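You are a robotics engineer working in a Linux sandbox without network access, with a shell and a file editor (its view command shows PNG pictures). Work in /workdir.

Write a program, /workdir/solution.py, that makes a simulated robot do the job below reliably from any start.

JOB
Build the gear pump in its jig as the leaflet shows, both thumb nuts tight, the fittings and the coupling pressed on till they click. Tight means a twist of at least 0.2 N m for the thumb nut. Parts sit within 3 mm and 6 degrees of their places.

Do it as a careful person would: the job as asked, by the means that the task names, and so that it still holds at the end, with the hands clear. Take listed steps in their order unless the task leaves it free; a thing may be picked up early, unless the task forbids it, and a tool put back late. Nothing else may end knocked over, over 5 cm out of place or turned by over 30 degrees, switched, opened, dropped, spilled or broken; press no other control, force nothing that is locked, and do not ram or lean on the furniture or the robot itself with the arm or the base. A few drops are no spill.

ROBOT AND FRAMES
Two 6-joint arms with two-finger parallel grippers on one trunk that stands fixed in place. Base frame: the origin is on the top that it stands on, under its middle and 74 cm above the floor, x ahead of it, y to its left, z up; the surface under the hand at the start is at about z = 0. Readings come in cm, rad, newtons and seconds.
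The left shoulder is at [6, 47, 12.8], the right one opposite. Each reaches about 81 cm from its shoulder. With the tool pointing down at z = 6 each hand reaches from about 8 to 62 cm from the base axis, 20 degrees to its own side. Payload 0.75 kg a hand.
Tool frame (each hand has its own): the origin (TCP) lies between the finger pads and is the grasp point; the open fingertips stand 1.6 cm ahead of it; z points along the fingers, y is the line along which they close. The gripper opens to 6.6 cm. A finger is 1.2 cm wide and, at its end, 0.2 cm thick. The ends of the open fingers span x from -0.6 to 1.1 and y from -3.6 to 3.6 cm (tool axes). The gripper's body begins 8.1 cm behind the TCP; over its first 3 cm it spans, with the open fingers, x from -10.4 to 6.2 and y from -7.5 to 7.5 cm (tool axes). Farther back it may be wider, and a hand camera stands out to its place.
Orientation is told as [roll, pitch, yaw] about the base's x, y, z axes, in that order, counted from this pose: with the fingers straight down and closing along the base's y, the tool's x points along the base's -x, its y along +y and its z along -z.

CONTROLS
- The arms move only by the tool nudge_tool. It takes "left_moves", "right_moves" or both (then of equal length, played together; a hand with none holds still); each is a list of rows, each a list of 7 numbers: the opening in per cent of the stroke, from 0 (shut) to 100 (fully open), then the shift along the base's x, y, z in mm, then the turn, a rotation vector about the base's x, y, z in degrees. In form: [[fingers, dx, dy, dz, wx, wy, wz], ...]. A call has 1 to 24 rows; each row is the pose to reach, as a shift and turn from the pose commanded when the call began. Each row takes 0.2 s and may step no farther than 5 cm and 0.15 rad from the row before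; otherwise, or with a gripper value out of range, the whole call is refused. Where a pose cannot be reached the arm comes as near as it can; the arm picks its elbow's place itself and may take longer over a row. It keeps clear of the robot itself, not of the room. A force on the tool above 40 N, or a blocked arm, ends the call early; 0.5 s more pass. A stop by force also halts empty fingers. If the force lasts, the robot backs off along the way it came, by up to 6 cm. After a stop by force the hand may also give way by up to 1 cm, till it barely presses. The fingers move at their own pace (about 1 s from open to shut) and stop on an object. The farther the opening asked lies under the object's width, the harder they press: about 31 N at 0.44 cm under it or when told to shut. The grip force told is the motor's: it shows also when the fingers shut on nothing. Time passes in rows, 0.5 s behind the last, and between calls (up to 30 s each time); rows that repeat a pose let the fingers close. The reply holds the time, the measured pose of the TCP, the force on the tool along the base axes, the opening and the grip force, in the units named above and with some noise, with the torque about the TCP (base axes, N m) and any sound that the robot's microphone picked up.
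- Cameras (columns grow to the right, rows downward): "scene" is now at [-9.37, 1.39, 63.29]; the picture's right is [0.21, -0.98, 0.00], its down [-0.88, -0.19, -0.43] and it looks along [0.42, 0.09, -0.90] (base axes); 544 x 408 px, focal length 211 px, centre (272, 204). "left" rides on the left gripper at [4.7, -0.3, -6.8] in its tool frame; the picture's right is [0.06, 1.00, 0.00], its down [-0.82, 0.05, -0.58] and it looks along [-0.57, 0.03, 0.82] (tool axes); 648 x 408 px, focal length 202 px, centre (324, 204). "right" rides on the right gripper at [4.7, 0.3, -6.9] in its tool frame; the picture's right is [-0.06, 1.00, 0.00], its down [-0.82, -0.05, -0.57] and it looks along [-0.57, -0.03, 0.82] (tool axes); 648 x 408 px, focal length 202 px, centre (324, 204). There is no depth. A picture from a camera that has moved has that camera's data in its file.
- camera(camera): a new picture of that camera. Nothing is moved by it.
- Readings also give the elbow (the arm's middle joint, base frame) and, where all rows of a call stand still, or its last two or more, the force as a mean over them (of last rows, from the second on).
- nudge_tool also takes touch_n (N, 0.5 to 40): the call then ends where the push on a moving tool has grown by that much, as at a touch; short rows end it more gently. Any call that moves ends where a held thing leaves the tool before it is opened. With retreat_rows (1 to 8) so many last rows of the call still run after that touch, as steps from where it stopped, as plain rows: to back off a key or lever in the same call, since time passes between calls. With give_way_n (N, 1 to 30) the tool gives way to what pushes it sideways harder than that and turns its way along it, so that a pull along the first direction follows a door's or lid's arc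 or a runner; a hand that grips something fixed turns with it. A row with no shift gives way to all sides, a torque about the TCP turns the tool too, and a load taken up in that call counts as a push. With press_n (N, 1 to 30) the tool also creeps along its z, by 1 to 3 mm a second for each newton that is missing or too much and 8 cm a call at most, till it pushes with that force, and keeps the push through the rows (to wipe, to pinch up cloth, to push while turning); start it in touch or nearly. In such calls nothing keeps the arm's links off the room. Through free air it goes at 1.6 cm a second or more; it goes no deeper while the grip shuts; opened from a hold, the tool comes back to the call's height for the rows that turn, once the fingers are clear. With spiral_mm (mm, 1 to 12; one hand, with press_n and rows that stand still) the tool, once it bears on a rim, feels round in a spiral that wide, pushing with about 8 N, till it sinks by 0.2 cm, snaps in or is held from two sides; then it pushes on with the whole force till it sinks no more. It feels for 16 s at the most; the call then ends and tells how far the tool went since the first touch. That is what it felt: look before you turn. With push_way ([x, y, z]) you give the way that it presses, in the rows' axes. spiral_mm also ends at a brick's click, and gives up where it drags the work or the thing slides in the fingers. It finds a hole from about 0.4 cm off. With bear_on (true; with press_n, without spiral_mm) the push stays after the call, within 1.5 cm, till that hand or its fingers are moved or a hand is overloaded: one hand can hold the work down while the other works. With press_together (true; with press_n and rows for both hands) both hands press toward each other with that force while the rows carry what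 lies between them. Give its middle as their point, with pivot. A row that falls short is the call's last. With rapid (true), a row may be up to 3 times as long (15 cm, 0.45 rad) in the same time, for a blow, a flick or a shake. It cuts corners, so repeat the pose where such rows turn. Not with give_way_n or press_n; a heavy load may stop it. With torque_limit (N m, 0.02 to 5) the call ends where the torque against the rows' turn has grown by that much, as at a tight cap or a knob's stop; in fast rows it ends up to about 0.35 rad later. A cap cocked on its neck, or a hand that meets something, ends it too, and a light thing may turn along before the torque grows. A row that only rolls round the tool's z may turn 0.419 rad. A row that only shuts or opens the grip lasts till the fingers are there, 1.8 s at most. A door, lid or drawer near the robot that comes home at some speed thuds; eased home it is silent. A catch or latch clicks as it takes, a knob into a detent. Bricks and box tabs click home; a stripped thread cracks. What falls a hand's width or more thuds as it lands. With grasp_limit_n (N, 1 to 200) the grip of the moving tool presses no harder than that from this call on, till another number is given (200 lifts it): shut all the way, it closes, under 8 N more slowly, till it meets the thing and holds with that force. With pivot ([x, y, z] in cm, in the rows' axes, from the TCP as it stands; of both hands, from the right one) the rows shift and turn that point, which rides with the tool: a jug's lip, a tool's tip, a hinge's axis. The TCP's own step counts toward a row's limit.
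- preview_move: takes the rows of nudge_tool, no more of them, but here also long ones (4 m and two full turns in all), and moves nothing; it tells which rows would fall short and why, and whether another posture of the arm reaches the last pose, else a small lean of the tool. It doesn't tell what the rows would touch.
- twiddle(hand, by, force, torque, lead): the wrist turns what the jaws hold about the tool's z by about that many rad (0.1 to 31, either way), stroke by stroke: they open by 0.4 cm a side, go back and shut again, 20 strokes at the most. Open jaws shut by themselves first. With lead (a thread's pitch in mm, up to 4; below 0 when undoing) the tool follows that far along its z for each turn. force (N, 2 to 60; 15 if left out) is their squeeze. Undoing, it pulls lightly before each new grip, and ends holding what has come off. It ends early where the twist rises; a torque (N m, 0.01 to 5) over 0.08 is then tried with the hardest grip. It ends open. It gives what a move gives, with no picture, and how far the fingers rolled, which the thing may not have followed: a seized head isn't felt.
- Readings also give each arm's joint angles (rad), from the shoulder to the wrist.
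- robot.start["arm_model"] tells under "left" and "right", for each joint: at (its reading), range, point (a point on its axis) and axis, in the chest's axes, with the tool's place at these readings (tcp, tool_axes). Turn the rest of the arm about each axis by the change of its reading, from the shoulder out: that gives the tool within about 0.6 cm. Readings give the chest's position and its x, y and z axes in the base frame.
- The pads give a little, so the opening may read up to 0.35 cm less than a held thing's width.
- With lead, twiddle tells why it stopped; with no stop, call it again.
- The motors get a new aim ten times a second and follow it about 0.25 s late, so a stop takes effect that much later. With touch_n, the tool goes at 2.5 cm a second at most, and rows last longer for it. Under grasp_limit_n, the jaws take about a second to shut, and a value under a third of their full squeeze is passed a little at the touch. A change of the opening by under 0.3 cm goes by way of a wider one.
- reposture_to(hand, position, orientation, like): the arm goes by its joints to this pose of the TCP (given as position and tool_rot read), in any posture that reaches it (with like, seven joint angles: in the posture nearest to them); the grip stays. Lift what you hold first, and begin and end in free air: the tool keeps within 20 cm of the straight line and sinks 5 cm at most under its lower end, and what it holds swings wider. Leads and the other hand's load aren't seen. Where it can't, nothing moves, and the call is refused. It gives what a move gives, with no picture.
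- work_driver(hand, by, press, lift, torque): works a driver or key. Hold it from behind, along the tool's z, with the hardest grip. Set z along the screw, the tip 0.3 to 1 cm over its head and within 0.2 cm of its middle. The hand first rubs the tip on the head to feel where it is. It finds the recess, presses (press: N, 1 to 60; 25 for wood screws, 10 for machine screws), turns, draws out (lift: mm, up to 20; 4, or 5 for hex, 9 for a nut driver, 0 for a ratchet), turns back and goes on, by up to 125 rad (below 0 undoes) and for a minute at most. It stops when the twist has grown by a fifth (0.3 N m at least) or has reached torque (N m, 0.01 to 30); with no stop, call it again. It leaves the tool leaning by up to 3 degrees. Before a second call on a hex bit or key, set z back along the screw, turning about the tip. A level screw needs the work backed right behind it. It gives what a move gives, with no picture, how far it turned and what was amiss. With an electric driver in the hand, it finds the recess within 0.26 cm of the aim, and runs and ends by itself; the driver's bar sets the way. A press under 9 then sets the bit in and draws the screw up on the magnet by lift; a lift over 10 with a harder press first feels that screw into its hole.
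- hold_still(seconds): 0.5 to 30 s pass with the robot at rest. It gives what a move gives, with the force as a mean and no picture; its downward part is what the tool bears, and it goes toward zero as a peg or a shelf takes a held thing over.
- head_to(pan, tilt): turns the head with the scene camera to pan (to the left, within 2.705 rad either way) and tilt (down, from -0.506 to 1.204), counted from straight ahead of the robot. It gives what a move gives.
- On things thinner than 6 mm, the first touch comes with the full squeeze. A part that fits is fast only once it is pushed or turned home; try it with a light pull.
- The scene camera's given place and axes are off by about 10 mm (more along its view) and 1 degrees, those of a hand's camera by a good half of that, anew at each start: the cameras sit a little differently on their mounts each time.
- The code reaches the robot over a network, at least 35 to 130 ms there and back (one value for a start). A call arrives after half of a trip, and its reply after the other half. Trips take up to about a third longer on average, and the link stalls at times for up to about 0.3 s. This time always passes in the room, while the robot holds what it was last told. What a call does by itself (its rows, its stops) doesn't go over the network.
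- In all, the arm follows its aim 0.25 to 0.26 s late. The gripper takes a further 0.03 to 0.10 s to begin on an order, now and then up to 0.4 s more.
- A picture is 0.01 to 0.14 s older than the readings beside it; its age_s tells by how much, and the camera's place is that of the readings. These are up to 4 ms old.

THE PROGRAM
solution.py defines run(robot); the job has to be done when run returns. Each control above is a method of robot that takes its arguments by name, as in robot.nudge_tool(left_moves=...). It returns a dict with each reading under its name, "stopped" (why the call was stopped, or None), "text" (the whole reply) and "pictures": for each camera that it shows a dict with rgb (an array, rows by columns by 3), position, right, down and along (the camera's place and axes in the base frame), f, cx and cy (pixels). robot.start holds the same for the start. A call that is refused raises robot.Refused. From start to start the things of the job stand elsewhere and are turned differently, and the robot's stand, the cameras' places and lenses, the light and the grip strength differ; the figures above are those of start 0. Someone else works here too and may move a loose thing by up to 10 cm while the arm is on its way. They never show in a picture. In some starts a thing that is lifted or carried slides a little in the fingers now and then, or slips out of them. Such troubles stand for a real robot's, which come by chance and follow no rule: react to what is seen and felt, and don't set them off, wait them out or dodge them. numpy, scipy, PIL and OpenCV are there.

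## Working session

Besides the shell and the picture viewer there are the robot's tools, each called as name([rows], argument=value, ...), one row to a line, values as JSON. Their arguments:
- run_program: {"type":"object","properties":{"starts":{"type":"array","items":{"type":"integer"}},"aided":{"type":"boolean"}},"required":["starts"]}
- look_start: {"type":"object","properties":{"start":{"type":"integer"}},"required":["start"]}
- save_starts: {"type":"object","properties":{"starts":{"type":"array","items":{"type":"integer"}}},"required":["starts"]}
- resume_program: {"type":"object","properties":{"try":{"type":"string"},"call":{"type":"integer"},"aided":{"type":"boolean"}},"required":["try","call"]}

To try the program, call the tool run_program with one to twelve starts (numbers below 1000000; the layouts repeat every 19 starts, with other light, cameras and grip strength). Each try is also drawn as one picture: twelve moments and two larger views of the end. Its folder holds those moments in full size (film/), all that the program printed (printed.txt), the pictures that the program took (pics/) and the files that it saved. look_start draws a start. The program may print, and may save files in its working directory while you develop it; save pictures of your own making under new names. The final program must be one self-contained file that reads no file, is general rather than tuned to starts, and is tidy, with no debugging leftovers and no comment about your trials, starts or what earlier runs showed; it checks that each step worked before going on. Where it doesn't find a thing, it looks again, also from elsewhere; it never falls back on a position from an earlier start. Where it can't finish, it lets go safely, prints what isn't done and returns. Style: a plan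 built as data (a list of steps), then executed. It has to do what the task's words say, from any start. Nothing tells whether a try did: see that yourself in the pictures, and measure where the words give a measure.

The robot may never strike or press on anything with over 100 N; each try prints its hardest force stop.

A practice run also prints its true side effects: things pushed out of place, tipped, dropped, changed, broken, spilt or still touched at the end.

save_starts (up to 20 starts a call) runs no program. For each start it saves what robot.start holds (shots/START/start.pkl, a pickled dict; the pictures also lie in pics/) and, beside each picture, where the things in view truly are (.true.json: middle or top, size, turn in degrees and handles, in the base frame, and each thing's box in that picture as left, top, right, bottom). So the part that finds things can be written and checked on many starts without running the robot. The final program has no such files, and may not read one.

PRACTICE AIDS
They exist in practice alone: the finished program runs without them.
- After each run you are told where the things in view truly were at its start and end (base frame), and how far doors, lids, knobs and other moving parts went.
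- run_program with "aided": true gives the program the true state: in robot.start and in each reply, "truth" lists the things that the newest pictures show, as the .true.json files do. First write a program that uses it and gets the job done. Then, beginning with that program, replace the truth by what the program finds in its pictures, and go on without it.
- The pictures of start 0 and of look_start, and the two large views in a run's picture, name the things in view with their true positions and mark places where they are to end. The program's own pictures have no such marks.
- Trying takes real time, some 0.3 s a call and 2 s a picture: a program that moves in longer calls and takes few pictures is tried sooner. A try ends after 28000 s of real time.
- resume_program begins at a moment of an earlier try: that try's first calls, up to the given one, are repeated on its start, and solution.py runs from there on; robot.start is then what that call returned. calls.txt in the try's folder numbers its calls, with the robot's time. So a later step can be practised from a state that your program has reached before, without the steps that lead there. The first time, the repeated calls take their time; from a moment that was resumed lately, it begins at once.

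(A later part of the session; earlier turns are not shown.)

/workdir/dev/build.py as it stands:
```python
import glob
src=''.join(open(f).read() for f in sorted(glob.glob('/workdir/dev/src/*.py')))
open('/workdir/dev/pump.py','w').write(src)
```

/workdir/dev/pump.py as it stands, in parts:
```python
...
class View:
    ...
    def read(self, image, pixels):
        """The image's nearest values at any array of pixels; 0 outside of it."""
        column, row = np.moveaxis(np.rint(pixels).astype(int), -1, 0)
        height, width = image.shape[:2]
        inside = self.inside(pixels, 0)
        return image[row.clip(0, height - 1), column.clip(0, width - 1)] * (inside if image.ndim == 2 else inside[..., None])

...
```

```bash
cd /workdir && ls runs | tail -15 && for k in 92 96 100; do echo "== $k"; grep -E "TROUBLE|THREAD|SCREWED|PRESSED" runs/040_start$k/dbg.txt | cut -c1-200; done
```

```text
036_start91
036_start92
036_start93
036_start94
036_start95
040_start100
040_start101
040_start83
040_start88
040_start89
040_start92
040_start96
040_start97
040_start98
040_start99
== 92
TROUBLE c283 the cover is not where it was
  c499 THREAD True [0.5 3.2 0.3]
  SCREWED True 32.2 
  c603 THREAD False [0.2 0.1 0.8]
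  c626 THREAD True [-0.0 1.6 -0.2]
  SCREWED True 32.2 
  PRESSED True snap [-0.3 -1.5 7.1]
  PRESSED True snap [-0.1 -0.3 12.5]
  PRESSED True snap [-5.3 -12.4 -4.1]
== 96
  c479 THREAD True [1.8 -0.4 0.5]
  SCREWED True 32.1 
  c558 THREAD True [-0.1 0.6 -0.7]
  SCREWED True 32.2 
  PRESSED True snap [-9.0 19.1 3.0]
  PRESSED True snap [2.4 4.1 12.6]
  PRESSED False  [-6.7 -11.4 -13.8]
TROUBLE c727 the coupling is not seen in its seat
  PRESSED True snap [2.9 -4.4 15.4]
== 100
TROUBLE c255 the housing has left the fingers
TROUBLE c468 the bush has left the fingers
  c573 THREAD True [-0.5 1.3 -0.6]
  SCREWED True 33.5 
  c667 THREAD True [0.1 0.6 -0.6]
  SCREWED True 32.3 
  PRESSED True snap [-4.6 -7.8 6.1]
  PRESSED True snap [-1.5 -1.6 8.0]
TROUBLE c806 the coupling has left the fingers
  PRESSED True snap [0.0 2.2 16.6]
```

```bash
cd /workdir && ./py dev/build.py && wc dev/pump.py && cp solution.py tmp/solution_logging_040.py && sed -n 1,140p dev/pump.py
```

```text
  2000  12770 105058 dev/pump.py
"""Build the gear pump in its jig.

Lengths are in cm and angles in rad; a pose is a 4x4 matrix. The job is the list PLAN at the
end of this file. Both arms are first calibrated by looking at their own fingers and at the jig;
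each part is then found, picked, measured in the hand, fitted and checked with the hand camera.
"""
from contextlib import suppress
from dataclasses import dataclass, replace
from functools import cached_property, lru_cache

import cv2
import numpy as np
from scipy.spatial import ConvexHull
from scipy.spatial.transform import Rotation

X, Y, Z = np.eye(3)
DOWN = np.diag([-1.0, 1.0, -1.0, 1.0])


class Trouble(Exception):
    """Something did not go as it should."""


class Lost(Trouble):
    """A thing is not where it was thought to be."""

    def __init__(self, thing, how="is not where it was"):
        super().__init__(f"the {thing.kind.name} {how}")
        self.thing = thing


class Missing(Exception):
    """The job cannot be finished."""


# ---------------------------------------------------------------- poses

def pose(shift=(0, 0, 0), turn=(0, 0, 0)):
    shift, turn = np.broadcast_arrays(np.asarray(shift, float), np.asarray(turn, float))
    T = np.zeros(shift.shape[:-1] + (4, 4))
    T[..., :3, :3] = Rotation.from_rotvec(np.array(turn.reshape(-1, 3))).as_matrix().reshape(turn.shape + (3,))
    T[..., :3, 3] = shift
    T[..., 3, 3] = 1
    return T


def about(axis, angle):
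    return pose(turn=np.multiply.outer(angle, axis))


def along(axis, length):
    return pose(np.multiply.outer(length, axis))


def inv(T):
    return np.linalg.inv(T)


def origin(T):
    return T[..., :3, 3]


def carry(T, points):
    """Points (n, 3) of the frame or frames T, in the frame that T is given in."""
    return points @ np.swapaxes(T[..., :3, :3], -1, -2) + T[..., None, :3, 3]


def moved(T, change):
    """T shifted by change[:3] and turned about its own origin by change[3:], in outer axes."""
    change = np.asarray(change, float)
    result = pose(turn=change[..., 3:]) @ T
    result[..., :3, 3] = origin(T) + change[..., :3]
    return result


def gap(A, B):
    """The change that takes A to B."""
    turn = B[..., :3, :3] @ np.swapaxes(A[..., :3, :3], -1, -2)
    turn = Rotation.from_matrix(turn.reshape(-1, 3, 3)).as_rotvec().reshape(turn.shape[:-1])
    return np.concatenate([origin(B) - origin(A), turn], -1)


def norm(v):
    return np.sqrt(np.einsum("...i,...i", v, v))


def unit(v):
    return v / np.maximum(norm(v), 1e-9)[..., None]


def heading(T):
    return np.arctan2(T[1, 0], T[0, 0])


def tilt(T):
    return np.arccos(np.clip(T[..., 2, 2], -1, 1))


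def wrapped(angle, period=2 * np.pi):
    return (angle + period / 2) % period - period / 2


def circle(radius, z=0.0, centre=(0, 0), count=16):
    a = (np.arange(count) + 0.5) * 2 * np.pi / count
    return np.c_[centre[0] + radius * np.cos(a), centre[1] + radius * np.sin(a), np.full(count, z)]


def lattice(*axes):
    return np.stack(np.meshgrid(*axes, indexing="ij"), -1).reshape(-1, len(axes)).astype(float)


# ---------------------------------------------------------------- shapes

class Solid:
    """A convex body, as the planes that bound it."""

    def __init__(self, corners):
        self.corners = np.asarray(corners, float)
        planes = np.unique(ConvexHull(self.corners).equations.round(6), axis=0)
        self.normals, self.offsets = planes[:, :3], planes[:, 3]
        self.centre = self.corners.mean(0)
        self.radius = norm(self.corners - self.centre).max()

    def distance(self, points):
        return (points @ self.normals.T + self.offsets).max(-1)

    def hides(self, points, eye, margin):
        """Which of the points cannot be seen from eye for this body, grown by margin."""
        start = points @ self.normals.T + self.offsets - margin
        rate = (eye - points) @ self.normals.T
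        cut = -start / np.where(np.abs(rate) < 1e-9, 1e-9, rate)
        enter = np.where(rate <= -1e-9, cut, 0).max(1)
        leave = np.where(rate > -1e-9, cut, 1).min(1)
        return np.maximum(enter, 0) < np.minimum(leave, 1)


class Shape:
    """What a thing looks like (edges) and what room it takes (solids), in its own frame.

    An edge's side is +1 where the thing is lighter than what lies beyond the edge, -1 where it
```

```bash
cd /workdir && cp dev/pump.py solution.py && mkdir -p tmp/src_040 && cp dev/src/*.py tmp/src_040/ && grep -nE "open\(|pickle|truth|import os|import sys|dbg|np\.load|np\.save|imwrite" solution.py; ./py -c "import ast,sys; ast.parse(open('solution.py').read()); print('ok')"; md5sum solution.py
```

```text
ok
3048ee4c516122a0e5f9a034c56734a5  solution.py
```

run_program(starts=[102,103,104,105,106,107,108,109,110,111])

```text
start 102: the program ran to its end; ended at 1142 s after 760 calls; force stops 0; side effects: none; picture: runs/041_start102/film.png
truly, at the start (base frame, cm): idler axle middle [33.4, 6.9, 1.9], turned -158.0 degrees; drive gear middle [17.9, 29.4, 3.1], turned -101.0 degrees; idler gear middle [1.0, 9.5, 0.7], turned -3.0 degrees; gear housing middle [25.6, 20.6, 0.8], turned -96.0 degrees; pump cover middle [36.4, 16.8, 0.6], turned -120.0 degrees; flanged bush middle [38.2, 1.3, 1.0], turned 98.0 degrees; small washer middle [11.4, -12.6, 1.4], turned -61.0 degrees; small washer middle [13.9, -17.1, 1.4], turned -61.0 degrees; inlet fitting middle [38.2, -24.4, 1.6], turned -168.0 degrees; outlet fitting middle [31.6, -21.4, 1.6], turned 81.0 degrees; thumb nut middle [19.2, -39.2, 1.2], turned -169.0 degrees; thumb nut middle [39.0, -13.3, 1.2], turned 30.0 degrees; drive coupling middle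 [21.9, -21.8, 1.5], turned -61.0 degrees; pump base middle [26.5, -6.0, 3.8], turned -90.0 degrees; pump leaflet middle [54.5, -5.9, 13.3], turned -87.0 degrees; ribbed rest middle [12.7, -14.9, 0.6], turned -61.0 degrees
truly, at the end (base frame, cm): dowel middle [37.5, -6.0, 0.4], turned 106.0 degrees; dowel middle [28.1, -2.1, 3.6], turned -56.0 degrees; idler axle middle [26.5, -7.5, 3.7], turned -170.0 degrees; drive gear middle [26.6, -4.5, 5.0], turned -30.0 degrees; gear housing middle [26.6, -6.0, 3.8], turned -89.0 degrees; pump cover middle [26.5, -5.9, 5.1], turned -90.0 degrees; flanged bush middle [26.5, -4.4, 5.7], turned 89.0 degrees; small washer middle [26.6, -0.7, 5.8], turned -40.0 degrees; small washer middle [26.6, -11.5, 5.8], turned -34.0 degrees; inlet fitting middle [24.7, -5.9, 6.4], turned -150.0 degrees; outlet fitting middle [28.3, -5.9, 6.4], turned 172.0 degrees; thumb nut middle [26.6, -11.4, 7.2], turned 55.0 degrees; thumb nut middle [26.6, -0.6, 7.2], turned -100.0 degrees; drive coupling middle [26.6, -4.4, 8.4], turned -15.0 degrees; pump carton middle [55.5, -51.0, 5.5], turned -95.0 degrees; fitting block middle [16.0, -28.5, 0.9], turned -90.0 degrees
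Fitting the housing: the housing is not where it was.
The pump is built.

start 103: the program ran to its end; ended at 1197 s after 796 calls; force stops 0; side effects: none; picture: runs/041_start103/film.png
truly, at the start (base frame, cm): dowel middle [24.2, 26.9, 2.3], turned -81.0 degrees; dowel middle [24.8, 22.9, 2.3], turned -81.0 degrees; drive gear middle [8.2, 16.2, 3.1], turned -6.0 degrees; idler gear middle [35.9, 30.3, 0.7], turned 147.0 degrees; gear housing middle [34.4, 16.9, 0.8], turned -85.0 degrees; pump cover middle [42.9, 18.4, 0.6], turned -94.0 degrees; flanged bush middle [34.7, -39.7, 1.0], turned -73.0 degrees; inlet fitting middle [42.0, -19.3, 1.6], turned 39.0 degrees; outlet fitting middle [27.6, -18.1, 1.6], turned -145.0 degrees; thumb nut middle [26.3, 1.8, 1.2], turned 7.0 degrees; thumb nut middle [45.3, -31.2, 1.2], turned 61.0 degrees; drive coupling middle [15.3, -21.6, 1.5], turned -58.0 degrees; pump base middle [36.5, -6.0, 3.8], turned -90.0 degrees; ribbed rest middle [23.7, -10.5, 0.6], turned -89.0 degrees; pump leaflet middle [62.7, -8.5, 13.3], turned -84.0 degrees; fitting block middle [26.0, -28.5, 0.9], turned -90.0 degrees
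truly, at the end (base frame, cm): dowel middle [38.2, -9.9, 3.6], turned 76.0 degrees; dowel middle [38.2, -2.1, 3.6], turned -78.0 degrees; idler axle middle [36.6, -7.5, 3.7], turned 127.0 degrees; drive gear middle [36.6, -4.4, 5.0], turned 32.0 degrees; gear housing middle [36.5, -6.0, 3.8], turned -90.0 degrees; pump cover middle [36.6, -6.0, 5.1], turned -90.0 degrees; small washer middle [36.5, -0.5, 5.8], turned -136.0 degrees; small washer middle [36.5, -11.3, 5.8], turned 145.0 degrees; thumb nut middle [36.6, -0.5, 7.2], turned 130.0 degrees; thumb nut middle [36.6, -11.3, 7.2], turned -54.0 degrees; drive coupling middle [36.6, -4.4, 8.4], turned -30.0 degrees; fitting block middle [26.0, -28.5, 0.9], turned -90.0 degrees; shaft block middle [25.0, 20.5, 0.9], turned -80.0 degrees; pump carton middle [65.5, -51.0, 5.5], turned -95.0 degrees; ribbed rest middle [23.6, -10.6, 0.6], turned -89.0 degrees
The pump is built.

start 104: the program ran to its end; ended at 1280 s after 859 calls; force stops 0; side effects: none; picture: runs/041_start104/film.png
truly, at the start (base frame, cm): dowel middle [25.5, 25.6, 2.3], turned -101.0 degrees; dowel middle [24.8, 21.7, 2.3], turned -101.0 degrees; idler axle middle [50.8, 2.0, 1.9], turned 15.0 degrees; drive gear middle [5.4, 13.8, 3.1], turned 27.0 degrees; idler gear middle [19.5, 3.9, 0.7], turned 153.0 degrees; gear housing middle [35.7, 17.9, 0.8], turned -94.0 degrees; pump cover middle [52.2, 20.4, 0.6], turned -176.0 degrees; flanged bush middle [28.1, 0.9, 1.0], turned -75.0 degrees; small washer middle [21.0, -6.8, 1.4], turned -67.0 degrees; small washer middle [23.1, -11.6, 1.4], turned -67.0 degrees; inlet fitting middle [42.7, -36.3, 1.6], turned -91.0 degrees; outlet fitting middle [40.7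, -20.7, 1.6], turned -164.0 degrees; thumb nut middle [45.5, -21.9, 1.2], turned 51.0 degrees; thumb nut middle [11.1, -27.7, 1.2], turned -143.0 degrees; drive coupling middle [50.0, -11.0, 1.5], turned -13.0 degrees; pump base middle [36.5, -6.0, 3.8], turned -90.0 degrees
truly, at the end (base frame, cm): dowel middle [38.1, -9.8, 3.6], turned 56.0 degrees; idler gear middle [36.6, -7.5, 3.7], turned 165.0 degrees; gear housing middle [36.5, -5.9, 3.8], turned -90.0 degrees; pump cover middle [36.6, -5.9, 5.1], turned -90.0 degrees; flanged bush middle [36.6, -4.4, 5.7], turned -44.0 degrees; small washer middle [36.5, -0.5, 5.8], turned 65.0 degrees; small washer middle [36.6, -11.4, 5.8], turned -26.0 degrees; inlet fitting middle [34.7, -5.9, 6.4], turned -58.0 degrees; outlet fitting middle [38.3, -5.9, 6.4], turned -76.0 degrees; thumb nut middle [36.5, -0.5, 7.2], turned 38.0 degrees; thumb nut middle [36.5, -11.3, 7.2], turned 50.0 degrees; drive coupling middle [36.6, -4.4, 8.4], turned -116.0 degrees; fitting block middle [26.0, -28.5, 0.9], turned -90.0 degrees; shaft block middle [24.1, 19.3, 0.9], turned -100.0 degrees; pump carton middle [65.5, -51.0, 5.5], turned -95.0 degrees
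Fitting the cover: the cover has left the fingers.
The pump is built.

start 105: the program ran to its end; ended at 1118 s after 772 calls; force stops 0; side effects: none; picture: runs/041_start105/film.png
truly, at the start (base frame, cm): dowel middle [16.1, 26.2, 2.3], turned -96.0 degrees; idler axle middle [16.6, 5.3, 1.9], turned -93.0 degrees; drive gear middle [39.9, -4.6, 3.1], turned 125.0 degrees; idler gear middle [8.5, 1.9, 0.7], turned 117.0 degrees; gear housing middle [25.3, 15.1, 0.8], turned 87.0 degrees; pump cover middle [36.8, 14.4, 0.6], turned 92.0 degrees; flanged bush middle [28.9, -25.5, 1.0], turned -28.0 degrees; small washer middle [14.7, -6.3, 1.4], turned -96.0 degrees; small washer middle [14.2, -11.5, 1.4], turned -96.0 degrees; inlet fitting middle [23.5, 4.1, 2.4], turned -33.0 degrees; outlet fitting middle [32.3, -9.3, 1.6], turned -90.0 degrees; thumb nut middle [8.1, -26.6, 1.2], turned -158.0 degrees; thumb nut middle [0.8, -32.4, 1.2], turned 57.0 degrees; drive coupling middle [23.0, -32.6, 1.5], turned 157.0 degrees; pump base middle [26.5, -6.0, 3.8], turned -90.0 degrees; ribbed rest middle [14.5, -8.9, 0.6], turned -96.0 degrees
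truly, at the end (base frame, cm): dowel middle [28.1, -9.8, 3.6], turned 40.0 degrees; dowel middle [28.1, -2.0, 3.6], turned -79.0 degrees; idler axle middle [26.5, -7.5, 3.7], turned -108.0 degrees; drive gear middle [26.4, -4.4, 5.0], turned 153.0 degrees; gear housing middle [26.5, -6.0, 3.8], turned -90.0 degrees; pump cover middle [26.4, -6.0, 5.1], turned -90.0 degrees; flanged bush middle [26.4, -4.4, 5.7], turned 5.0 degrees; small washer middle [26.5, -0.5, 5.8], turned -13.0 degrees; small washer middle [26.5, -11.3, 5.8], turned 153.0 degrees; inlet fitting middle [24.6, -6.0, 6.4], turned -107.0 degrees; outlet fitting middle [28.2, -6.0, 6.4], turned 45.0 degrees; thumb nut middle [26.5, -0.6, 7.2], turned 35.0 degrees; thumb nut middle [26.5, -11.4, 7.2], turned -140.0 degrees; drive coupling middle [26.5, -4.5, 8.4], turned -157.0 degrees; pump carton middle [55.5, -51.0, 5.5], turned -95.0 degrees; fitting block middle [16.0, -28.5, 0.9], turned -90.0 degrees
The pump is built.

start 106: the program ran to its end; ended at 1626 s after 1002 calls; force stops 0; side effects: none; picture: runs/041_start106/film.png
truly, at the start (base frame, cm): dowel middle [23.4, 20.9, 2.3], turned -85.0 degrees; dowel middle [23.7, 16.9, 2.3], turned -85.0 degrees; idler axle middle [23.7, 31.2, 1.9], turned 77.0 degrees; drive gear middle [14.7, 17.3, 3.1], turned 17.0 degrees; idler gear middle [26.8, 1.4, 0.7], turned -51.0 degrees; gear housing middle [37.9, 33.5, 0.8], turned -123.0 degrees; pump cover middle [48.5, 1.4, 0.6], turned 101.0 degrees; flanged bush middle [19.3, 1.6, 1.0], turned -15.0 degrees; small washer middle [26.8, -8.0, 1.4], turned -81.0 degrees; small washer middle [27.6, -13.1, 1.4], turned -81.0 degrees; inlet fitting middle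 [48.3, -25.4, 1.6], turned 135.0 degrees; outlet fitting middle [36.3, -23.2, 1.6], turned 47.0 degrees; thumb nut middle [42.7, -17.1, 1.2], turned -31.0 degrees; thumb nut middle [50.5, -13.6, 1.2], turned 127.0 degrees; drive coupling middle [35.7, -37.8, 1.5], turned -19.0 degrees; shaft block middle [23.9, 14.4, 0.9], turned -85.0 degrees
truly, at the end (base frame, cm): gear housing middle [36.5, -5.9, 3.8], turned -90.0 degrees; pump cover middle [36.5, -5.9, 5.1], turned -90.0 degrees; small washer middle [36.5, -0.6, 5.8], turned 23.0 degrees; small washer middle [36.6, -11.3, 5.8], turned -49.0 degrees; inlet fitting middle [34.7, -5.9, 6.4], turned 150.0 degrees; outlet fitting middle [38.3, -5.9, 6.4], turned -21.0 degrees; thumb nut middle [36.6, -0.5, 7.2], turned -168.0 degrees; thumb nut middle [36.6, -11.3, 7.2], turned -23.0 degrees; drive coupling middle [36.6, -4.4, 8.4], turned 56.0 degrees; fitting block middle [26.0, -28.5, 0.9], turned -90.0 degrees; pump carton middle [65.5, -51.0, 5.5], turned -95.0 degrees; shaft block middle [23.8, 14.6, 0.9], turned -85.0 degrees; ribbed rest middle [27.1, -10.7, 0.6], turned -81.0 degrees
Fitting the drive gear: the drive gear is not where it was.
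Fitting the drive gear: the drive gear is not held as it should be.
Fitting the drive gear: the drive gear was put down without being made out.
The pump is built.

start 107: the program ran to its end; ended at 1254 s after 902 calls; force stops 0; side effects: none; picture: runs/041_start107/film.png
truly, at the start (base frame, cm): dowel middle [26.0, 25.1, 2.3], turned -90.0 degrees; dowel middle [26.0, 21.1, 2.3], turned -90.0 degrees; idler axle middle [24.5, -5.7, 1.9], turned -148.0 degrees; drive gear middle [31.8, 16.6, 3.1], turned 153.0 degrees; idler gear middle [49.1, -4.7, 0.7], turned 47.0 degrees; gear housing middle [11.8, 10.0, 0.8], turned 29.0 degrees; pump cover middle [39.3, 21.7, 0.6], turned -87.0 degrees; flanged bush middle [36.1, 7.5, 1.0], turned 15.0 degrees; small washer middle [27.2, -12.5, 1.4], turned -91.0 degrees; small washer middle [27.1, -17.7, 1.4], turned -91.0 degrees; inlet fitting middle [16.6, -15.8, 1.6], turned -93.0 degrees; outlet fitting middle [25.1, 3.0, 1.6], turned -18.0 degrees; thumb nut middle [47.7, -25.4, 1.2], turned 54.0 degrees; thumb nut middle [42.9, -15.6, 1.2], turned -132.0 degrees; drive coupling middle [33.9, -31.2, 1.5], turned 161.0 degrees; pump base middle [36.5, -6.0, 3.8], turned -90.0 degrees
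truly, at the end (base frame, cm): dowel middle [38.2, -2.1, 3.6], turned -88.0 degrees; drive gear middle [36.6, -4.4, 5.0], turned 148.0 degrees; gear housing middle [36.6, -6.0, 3.8], turned -90.0 degrees; pump cover middle [36.6, -6.0, 5.1], turned -90.0 degrees; flanged bush middle [36.6, -4.5, 5.7], turned 8.0 degrees; small washer middle [36.6, -0.5, 5.8], turned 119.0 degrees; inlet fitting middle [34.8, -6.0, 6.4], turned -123.0 degrees; outlet fitting middle [38.4, -6.0, 6.4], turned 42.0 degrees; thumb nut middle [36.5, -11.4, 7.2], turned -71.0 degrees; thumb nut middle [36.5, -0.6, 7.2], turned -46.0 degrees; drive coupling middle [36.6, -4.4, 8.4], turned -140.0 degrees; fitting block middle [26.0, -28.5, 0.9], turned -90.0 degrees; shaft block middle [25.9, 18.7, 0.9], turned -90.0 degrees; pump carton middle [65.5, -51.0, 5.5], turned -95.0 degrees; ribbed rest middle [27.1, -15.2, 0.6], turned -91.0 degrees
The pump is built.

start 108: the program ran to its end; ended at 1134 s after 795 calls; force stops 0; side effects: none; picture: runs/041_start108/film.png
truly, at the start (base frame, cm): idler axle middle [18.0, 4.7, 1.9], turned 154.0 degrees; drive gear middle [20.0, 12.3, 3.1], turned -18.0 degrees; idler gear middle [4.5, 24.3, 0.7], turned 35.0 degrees; gear housing middle [27.0, 41.1, 0.8], turned 3.0 degrees; pump cover middle [32.0, 29.1, 0.6], turned -96.0 degrees; flanged bush middle [5.1, -27.2, 1.0], turned 123.0 degrees; small washer middle [10.7, -1.8, 1.4], turned -66.0 degrees; small washer middle [12.9, -6.6, 1.4], turned -66.0 degrees; inlet fitting middle [9.7, 8.0, 1.6], turned -165.0 degrees; outlet fitting middle [29.8, -12.3, 1.6], turned -98.0 degrees; thumb nut middle [33.3, 3.2, 1.2], turned 29.0 degrees; thumb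 nut middle [28.9, -28.6, 1.2], turned -86.0 degrees; drive coupling middle [40.5, -25.6, 1.5], turned 12.0 degrees; pump carton middle [55.5, -41.0, 5.5], turned -95.0 degrees; shaft block middle [18.3, 25.3, 0.9], turned -104.0 degrees; fitting block middle [16.0, -18.5, 0.9], turned -90.0 degrees
truly, at the end (base frame, cm): dowel middle [28.2, 7.9, 3.6], turned -91.0 degrees; gear housing middle [26.6, 4.0, 3.8], turned -90.0 degrees; pump cover middle [26.6, 4.1, 5.1], turned -90.0 degrees; flanged bush middle [26.6, 5.5, 5.7], turned -103.0 degrees; small washer middle [26.4, -1.4, 5.8], turned -8.0 degrees; inlet fitting middle [24.8, 4.1, 6.4], turned 150.0 degrees; outlet fitting middle [28.4, 4.0, 6.4], turned 157.0 degrees; thumb nut middle [26.5, 9.4, 7.2], turned -12.0 degrees; thumb nut middle [26.5, -1.4, 7.2], turned 156.0 degrees; drive coupling middle [26.6, 5.5, 8.4], turned 74.0 degrees; pump carton middle [55.5, -41.0, 5.5], turned -95.0 degrees; shaft block middle [18.1, 25.7, 0.9], turned -103.0 degrees; fitting block middle [16.0, -18.5, 0.9], turned -90.0 degrees; pump leaflet middle [55.7, 12.8, 13.3], turned -89.0 degrees
Fitting the idler gear: the idler gear is not where it was.
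The pump is built.

start 109: the program ran to its end; ended at 1095 s after 748 calls; force stops 0; side effects: none; picture: runs/041_start109/film.png
truly, at the start (base frame, cm): drive gear middle [32.4, 6.4, 3.1], turned -1.0 degrees; idler gear middle [18.0, -1.5, 0.7], turned 139.0 degrees; gear housing middle [25.5, 20.1, 0.8], turned -102.0 degrees; pump cover middle [38.2, 21.8, 0.6], turned 101.0 degrees; flanged bush middle [38.2, -31.7, 1.0], turned -140.0 degrees; small washer middle [15.0, -7.4, 1.4], turned -90.0 degrees; inlet fitting middle [37.7, -22.7, 1.6], turned 141.0 degrees; thumb nut middle [15.5, -17.8, 1.2], turned 91.0 degrees; thumb nut middle [8.2, -33.6, 1.2], turned -124.0 degrees; drive coupling middle [29.3, -24.2, 1.5], turned -146.0 degrees; pump base middle [26.5, -6.0, 3.8], turned -90.0 degrees; pump leaflet middle [53.9, -9.4, 13.3], turned -95.0 degrees; shaft block middle [13.0, 12.6, 0.9], turned -109.0 degrees; ribbed rest middle [15.0, -10.0, 0.6], turned -90.0 degrees; fitting block middle [16.0, -28.5, 0.9], turned -90.0 degrees
truly, at the end (base frame, cm): dowel middle [28.1, -2.1, 3.6], turned -79.0 degrees; idler axle middle [26.5, -7.5, 3.7], turned -33.0 degrees; drive gear middle [26.5, -4.4, 5.0], turned 93.0 degrees; gear housing middle [26.5, -6.0, 3.8], turned -90.0 degrees; pump cover middle [26.5, -6.0, 5.1], turned -90.0 degrees; flanged bush middle [26.5, -4.4, 5.7], turned -102.0 degrees; small washer middle [26.5, -0.5, 5.8], turned -163.0 degrees; small washer middle [26.5, -11.4, 5.8], turned -27.0 degrees; inlet fitting middle [24.7, -6.0, 6.4], turned 143.0 degrees; outlet fitting middle [28.3, -5.9, 6.4], turned -97.0 degrees; thumb nut middle [26.5, -0.5, 7.2], turned -57.0 degrees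; thumb nut middle [26.6, -11.3, 7.2], turned 33.0 degrees; drive coupling middle [26.5, -4.4, 8.4], turned -102.0 degrees; pump carton middle [55.5, -51.0, 5.5], turned -95.0 degrees; fitting block middle [16.0, -28.5, 0.9], turned -90.0 degrees
Fitting the outlet fitting: the right arm was stopped on its way.
The pump is built.

start 110: the program ran to its end; ended at 2150 s after 940 calls; force stops 6, the hardest at 43 N; side effects: gp base was pushed out of place; picture: runs/041_start110/film.png
truly, at the start (base frame, cm): dowel middle [27.4, 19.1, 2.3], turned -108.0 degrees; dowel middle [26.1, 15.4, 2.3], turned -108.0 degrees; idler axle middle [48.6, 6.2, 1.9], turned -175.0 degrees; drive gear middle [46.0, -1.0, 3.1], turned 109.0 degrees; idler gear middle [44.8, -7.8, 0.7], turned 141.0 degrees; gear housing middle [34.9, 18.9, 0.8], turned -87.0 degrees; pump cover middle [46.9, 25.0, 0.6], turned 170.0 degrees; flanged bush middle [32.3, -32.8, 1.0], turned -90.0 degrees; small washer middle [20.7, -7.6, 1.4], turned -106.0 degrees; small washer middle [19.2, -12.6, 1.4], turned -106.0 degrees; inlet fitting middle [48.3, -18.1, 1.6], turned 50.0 degrees; outlet fitting middle [9.7, -26.9, 1.6], turned 74.0 degrees; thumb nut middle [43.5, -20.2, 1.2], turned -174.0 degrees; thumb nut middle [13.0, -6.0, 1.2], turned 168.0 degrees; drive coupling middle [38.6, -34.1, 1.5], turned 162.0 degrees; shaft block middle [25.3, 12.9, 0.9], turned -108.0 degrees
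truly, at the end (base frame, cm): drive gear middle [25.8, 4.3, 4.2], turned -5.0 degrees; gear housing middle [24.5, 5.2, 3.0], turned 144.0 degrees; pump cover middle [24.6, 5.2, 4.3], turned 144.0 degrees; flanged bush middle [25.8, 4.3, 4.9], turned -160.0 degrees; small washer middle [28.9, 2.0, 5.1], turned 136.0 degrees; small washer middle [27.7, -8.4, 0.2], turned -76.0 degrees; inlet fitting middle [48.3, -18.1, 1.6], turned 50.0 degrees; outlet fitting middle [9.7, -26.9, 1.6], turned 74.0 degrees; thumb nut middle [28.9, 2.0, 7.0], turned -129.0 degrees; thumb nut middle [12.7, -6.8, 1.2], turned 168.0 degrees; drive coupling middle [38.6, -34.1, 1.5], turned 162.0 degrees; fitting block middle [26.0, -28.5, 0.9], turned -90.0 degrees; pump carton middle [65.5, -51.0, 5.5], turned -95.0 degrees; shaft block middle [28.2, 17.4, 0.9], turned -103.0 degrees
Fitting the thumb nut: the right arm was stopped on its way.
Fitting the thumb nut: the thumb nut has left the fingers.
Fitting the thumb nut: the thumb nut has left the fingers.
Fitting the thumb nut: the right arm was stopped on its way.
Fitting the thumb nut: the right arm was stopped on its way.
Fitting the thumb nut: the right arm was stopped on its way.
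Fitting the thumb nut: the right arm was stopped on its way.
Fitting the thumb nut: the thumb nut is not where it was.
Stopped: the thumb nut is nowhere to be seen. Not fitted: thumb nut, thumb nut, inlet fitting, outlet fitting, coupling.

start 111: the program ran to its end; ended at 1001 s after 706 calls; force stops 0; side effects: none; picture: runs/041_start111/film.png
truly, at the start (base frame, cm): idler axle middle [12.6, 35.6, 1.9], turned 56.0 degrees; drive gear middle [30.6, 32.3, 3.1], turned -155.0 degrees; idler gear middle [6.8, 11.8, 0.7], turned -101.0 degrees; gear housing middle [25.4, 19.3, 0.8], turned -91.0 degrees; pump cover middle [35.4, 14.3, 0.6], turned -121.0 degrees; flanged bush middle [23.1, -20.8, 1.0], turned -24.0 degrees; small washer middle [13.0, -5.5, 1.4], turned -91.0 degrees; small washer middle [13.0, -10.7, 1.4], turned -91.0 degrees; outlet fitting middle [26.9, -37.4, 1.6], turned 104.0 degrees; thumb nut middle [28.7, -23.3, 1.2], turned -146.0 degrees; thumb nut middle [9.0, -26.1, 1.2], turned 140.0 degrees; drive coupling middle [34.4, -0.7, 1.5], turned 37.0 degrees; pump base middle [26.5, -6.0, 3.8], turned -90.0 degrees; pump leaflet middle [52.9, -10.4, 13.3], turned -91.0 degrees; shaft block middle [16.7, 18.4, 0.9], turned -96.0 degrees; ribbed rest middle [13.0, -8.1, 0.6], turned -91.0 degrees
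truly, at the end (base frame, cm): dowel middle [28.1, -9.9, 3.6], turned -101.0 degrees; dowel middle [28.2, -2.1, 3.6], turned -78.0 degrees; idler axle middle [26.5, -7.5, 3.7], turned -65.0 degrees; drive gear middle [26.5, -4.5, 5.0], turned -177.0 degrees; gear housing middle [26.5, -6.0, 3.8], turned -91.0 degrees; pump cover middle [26.5, -6.0, 5.1], turned -91.0 degrees; flanged bush middle [26.5, -4.5, 5.7], turned -30.0 degrees; small washer middle [26.5, -0.6, 5.8], turned -40.0 degrees; small washer middle [26.5, -11.4, 5.8], turned -29.0 degrees; inlet fitting middle [24.7, -6.0, 6.4], turned 54.0 degrees; outlet fitting middle [28.3, -6.1, 6.4], turned -136.0 degrees; thumb nut middle [26.5, -0.6, 7.2], turned 81.0 degrees; thumb nut middle [26.5, -11.4, 7.2], turned -17.0 degrees; drive coupling middle [26.5, -4.5, 8.4], turned 101.0 degrees; pump carton middle [55.5, -51.0, 5.5], turned -95.0 degrees; fitting block middle [16.0, -28.5, 0.9], turned -90.0 degrees
The pump is built.
```

View /workdir/runs/041_start102/film.png

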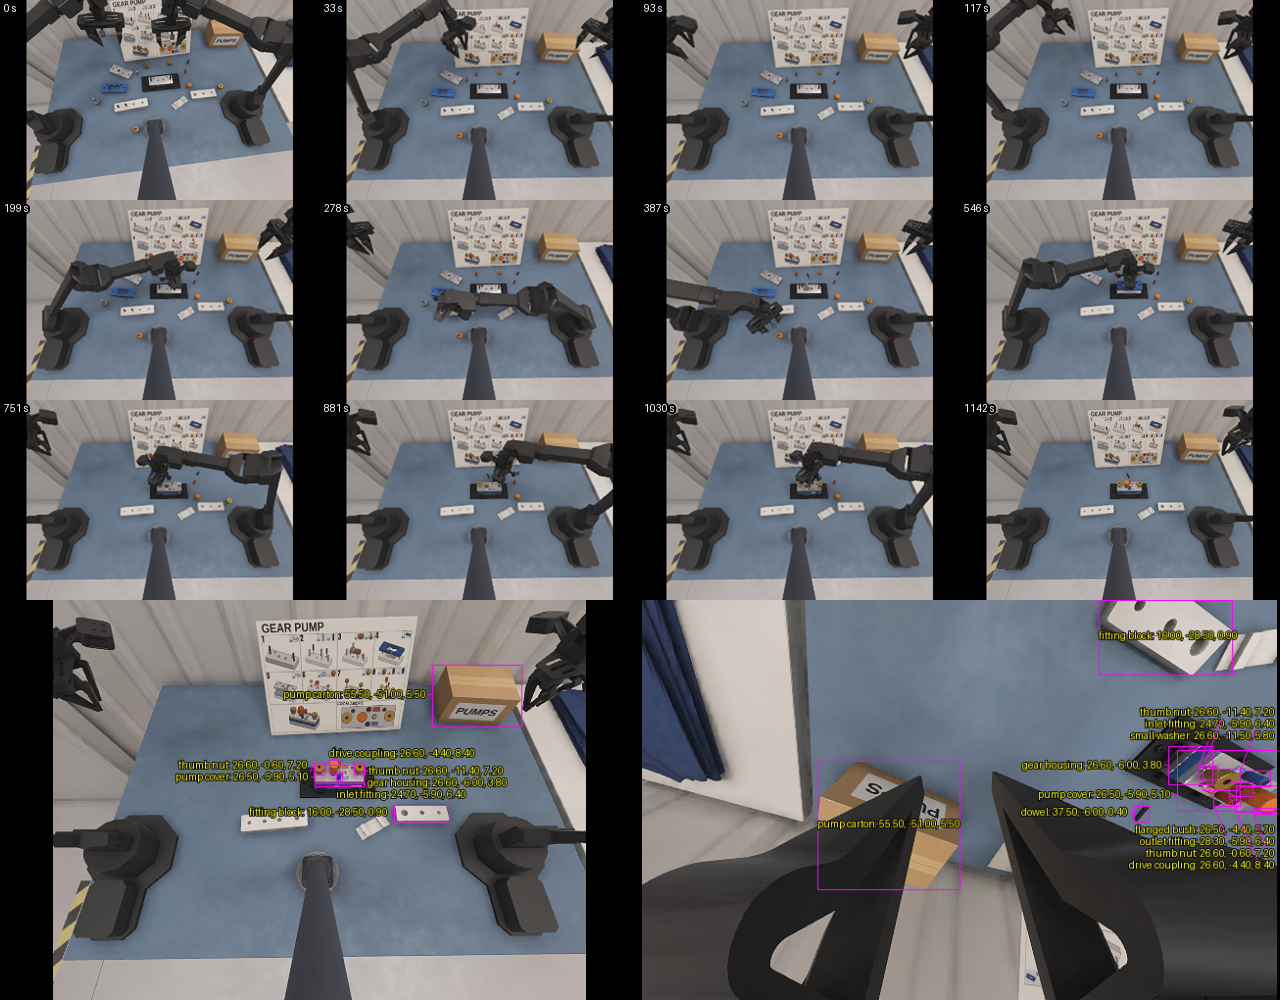

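View /workdir/runs/041_start110/film.png

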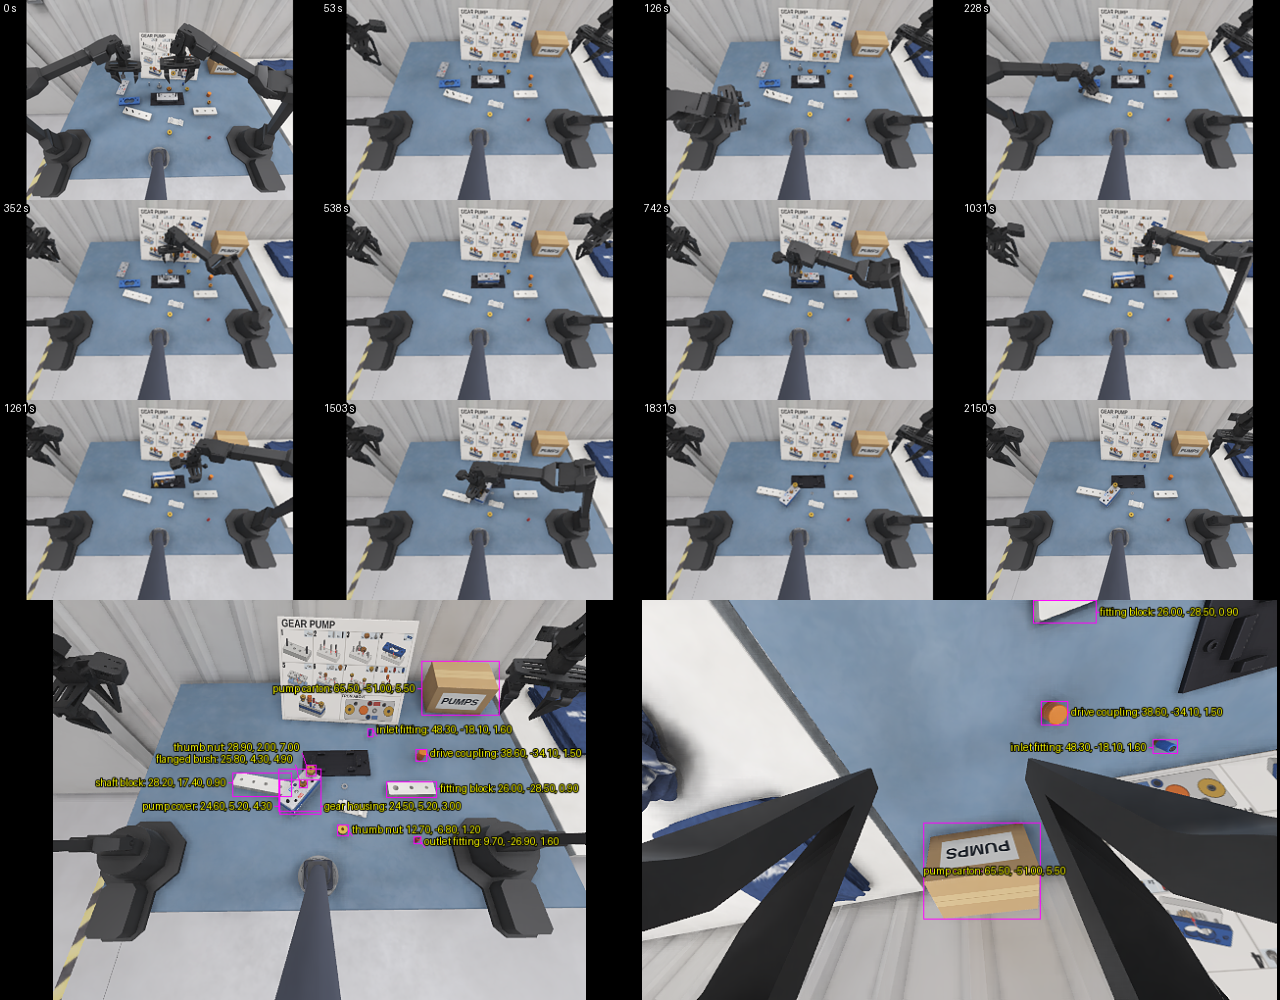

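```bash
cd /workdir && ls runs/041_start102 && ls runs/041_start102/pics | wc -l && cat runs/041_start102/printed.txt | head -20 && cat dev/calls.py dev/pics.py dev/replay.py | head -150
```

```text
calls.txt
film
film.png
pics
printed.txt
solution.py
362
Fitting the housing: the housing is not where it was.
The pump is built.
"""Compact list of calls with picture names: RUN a-b"""
import sys,glob,os
run=sys.argv[1]; a,b=map(int,sys.argv[2].split('-'))
pics=sorted((int(os.path.basename(f).split('_')[0]),os.path.basename(f)[:-4]) for f in glob.glob(f'/workdir/runs/{run}/pics/*.png'))[3:]
t=0;k=0;out=[]
for l in open(f'/workdir/runs/{run}/calls.txt'):
    w=l.split(); n,tt,name=int(w[0]),float(w[1]),w[3]
    s=f'{tt-t:.1f}'; t=tt
    if name=='camera': s='['+pics[k][1]+']'; k+=1
    elif name!='nudge_tool': s=name[:3].upper()
    if a<=n<=b: out.append((f'\n{n}: ' if n%20==0 or n==a else '')+s)
print(' '.join(out))
"""Contact sheet of a run's pictures: RUN a-b [crop]"""
import sys,glob,cv2,numpy as np,os,json
run=sys.argv[1]; a,b=map(int,sys.argv[2].split('-')); crop=len(sys.argv)>3
fs=[f for f in glob.glob(f'/workdir/runs/{run}/pics/*.png') if a<=int(os.path.basename(f).split('_')[0])<=b]
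fs.sort(key=lambda f:int(os.path.basename(f).split('_')[0])); ims=[]
for f in fs[:30]:
    im=cv2.imread(f)
    if 'scene' not in f:
        im=im[::-1,::-1]
        if crop: im=im[90:330,164:484]
    im=cv2.resize(im,(320,240) if len(fs)>12 else (400,300),interpolation=cv2.INTER_AREA if not crop else cv2.INTER_CUBIC)
    j=json.load(open(f[:-4]+'.json'))
    cv2.putText(im,os.path.basename(f)[:-4]+' '+str(np.round(j.get('position',[0]),0)),(4,14),0,0.45,(0,255,255),1); ims.append(im)
n=5 if len(fs)>12 else 4
while len(ims)%n: ims.append(ims[0]*0)
cv2.imwrite('/workdir/tmp/a.png',np.vstack([np.hstack(ims[i:i+n]) for i in range(0,len(ims),n)])); print(len(fs))
"""Offline replay of a run's pictures: no motion."""
import sys,os,glob,json; sys.path.insert(0,'/workdir/dev')
from harness import *
class Tape:
    class Refused(Exception): pass
    def __init__(s,run):
        no=int(run.split('start')[1]); s.start=pickle.load(open(f'/workdir/shots/{no}/start.pkl','rb'))
        s.files=sorted(glob.glob(f'/workdir/runs/{run}/pics/*.png'),key=lambda f:int(os.path.basename(f).split('_')[0]))[3:]
        s.k=0; s.n=0; s.now=rig.all_truth(no).values(); s.seen=rig.all_truth(no)
    def pic(s,f):
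        p=json.load(open(f[:-4]+'.json')); p['rgb']=cv2.imread(f)[:,:,::-1].copy(); return p
    def seek(s,n): s.k=[int(os.path.basename(f).split('_')[0]) for f in s.files].index(n)
    def camera(s,camera):
        f=s.files[s.k]; s.k+=1; s.n=int(os.path.basename(f).split('_')[0])
        return {'pictures':{camera:s.pic(f)}}
    def side(s): return os.path.basename(s.files[s.k])[:-4].split('_')[1]
    def head_to(s,**k): pass
def begin(run):
    os.makedirs('/workdir/tmp/rp',exist_ok=True); os.chdir('/workdir/tmp/rp')
    rig.LOG=sys.stdout
    Bench.travel=lambda *a: None
    def look_from(b,arm,joints):
        arm=b.arms[b.robot.side()=='right']; arm.opening=6.6; return arm.look()
    Bench.look_from=look_from
    robot=Tape(run); install(robot); return Builder(robot),robot
if __name__=='__main__':
    b,robot=begin(sys.argv[1]); b.survey()
    for a in b.arms:
        print(a.side,'errors',f(a.errors*np.r_[[57.3]*6,[10]*3,[57.3]*3,[10]*3,[57.3]*3]),'mount',f(gap(a.told_mount,a.mount)*MM))
        for s in b.sightings:
            if s[0] is a: print('   ',f(b.jig_slopes(a,s[1],s[2])[0]*MM),f(origin(a.tool_at(s[1]))))
    print(f(origin(b.jig)))
    open(f'/workdir/tmp/rp/{sys.argv[1]}.pk','wb').write(pickled(b))
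```

```bash
cd /workdir && ./py dev/calls.py 041_start102 60-240 && ./py dev/pics.py 041_start102 36 65 crop
```

```text
60: [076_right] 4.0 [079_right] 3.7 [081_right] 32.9 3.8 [085_left] 1.4 1.2 [088_left] 1.5 1.3 1.4 1.5 3.4 [095_left] 3.8 [098_left] 1.5 
80: [100_left] 2.7 1.2 [103_left] 1.4 1.0 [106_left] 1.2 1.0 0.9 1.0 1.4 1.4 1.0 1.0 0.9 1.0 1.1 2.0 1.6 
100: [122_left] 3.1 [124_left] 1.6 1.2 [127_left] 1.2 1.4 1.4 1.4 2.0 [134_left] 3.2 [136_left] 3.8 [138_left] 2.0 1.3 [142_left] [143_left] 
120: 1.1 1.0 1.0 1.0 1.0 0.9 1.0 1.4 1.0 1.0 0.9 1.0 1.0 2.0 1.6 [160_left] 5.2 5.4 0.8 [165_right] 
140: 5.6 0.8 1.1 [169_right] 1.5 1.4 1.3 1.4 5.5 3.4 [177_right] 3.1 [179_right] 3.1 [182_right] 2.8 1.2 [185_right] 1.4 [187_right] 
160: 1.0 1.0 1.0 0.9 1.0 1.0 1.4 1.0 0.9 1.4 2.2 3.4 [201_right] 3.4 [203_right] 3.4 [205_right] 2.6 1.2 [209_right] 
180: 1.4 1.0 [212_right] 1.0 1.0 1.0 1.0 1.0 1.4 1.0 1.6 1.4 [222_right] 3.8 3.2 [226_left] 1.8 1.1 [229_left] 1.5 
200: 1.4 1.4 1.4 3.0 [235_left] 3.5 [237_left] 1.7 [239_left] 2.0 0.9 [243_left] 1.4 1.1 [246_left] 1.1 1.0 0.9 1.0 1.0 
220: 1.0 1.4 1.0 0.9 1.0 1.0 1.6 1.8 [260_left] 3.5 [263_left] 1.8 1.1 [266_left] 1.3 1.0 1.4 1.4 1.3 3.0 
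240: [273_left]Traceback (most recent call last):
  File "/workdir/dev/pics.py", line 3, in <module>
    run=sys.argv[1]; a,b=map(int,sys.argv[2].split('-')); crop=len(sys.argv)>3
                     ^^^
ValueError: not enough values to unpack (expected 2, got 1)
```

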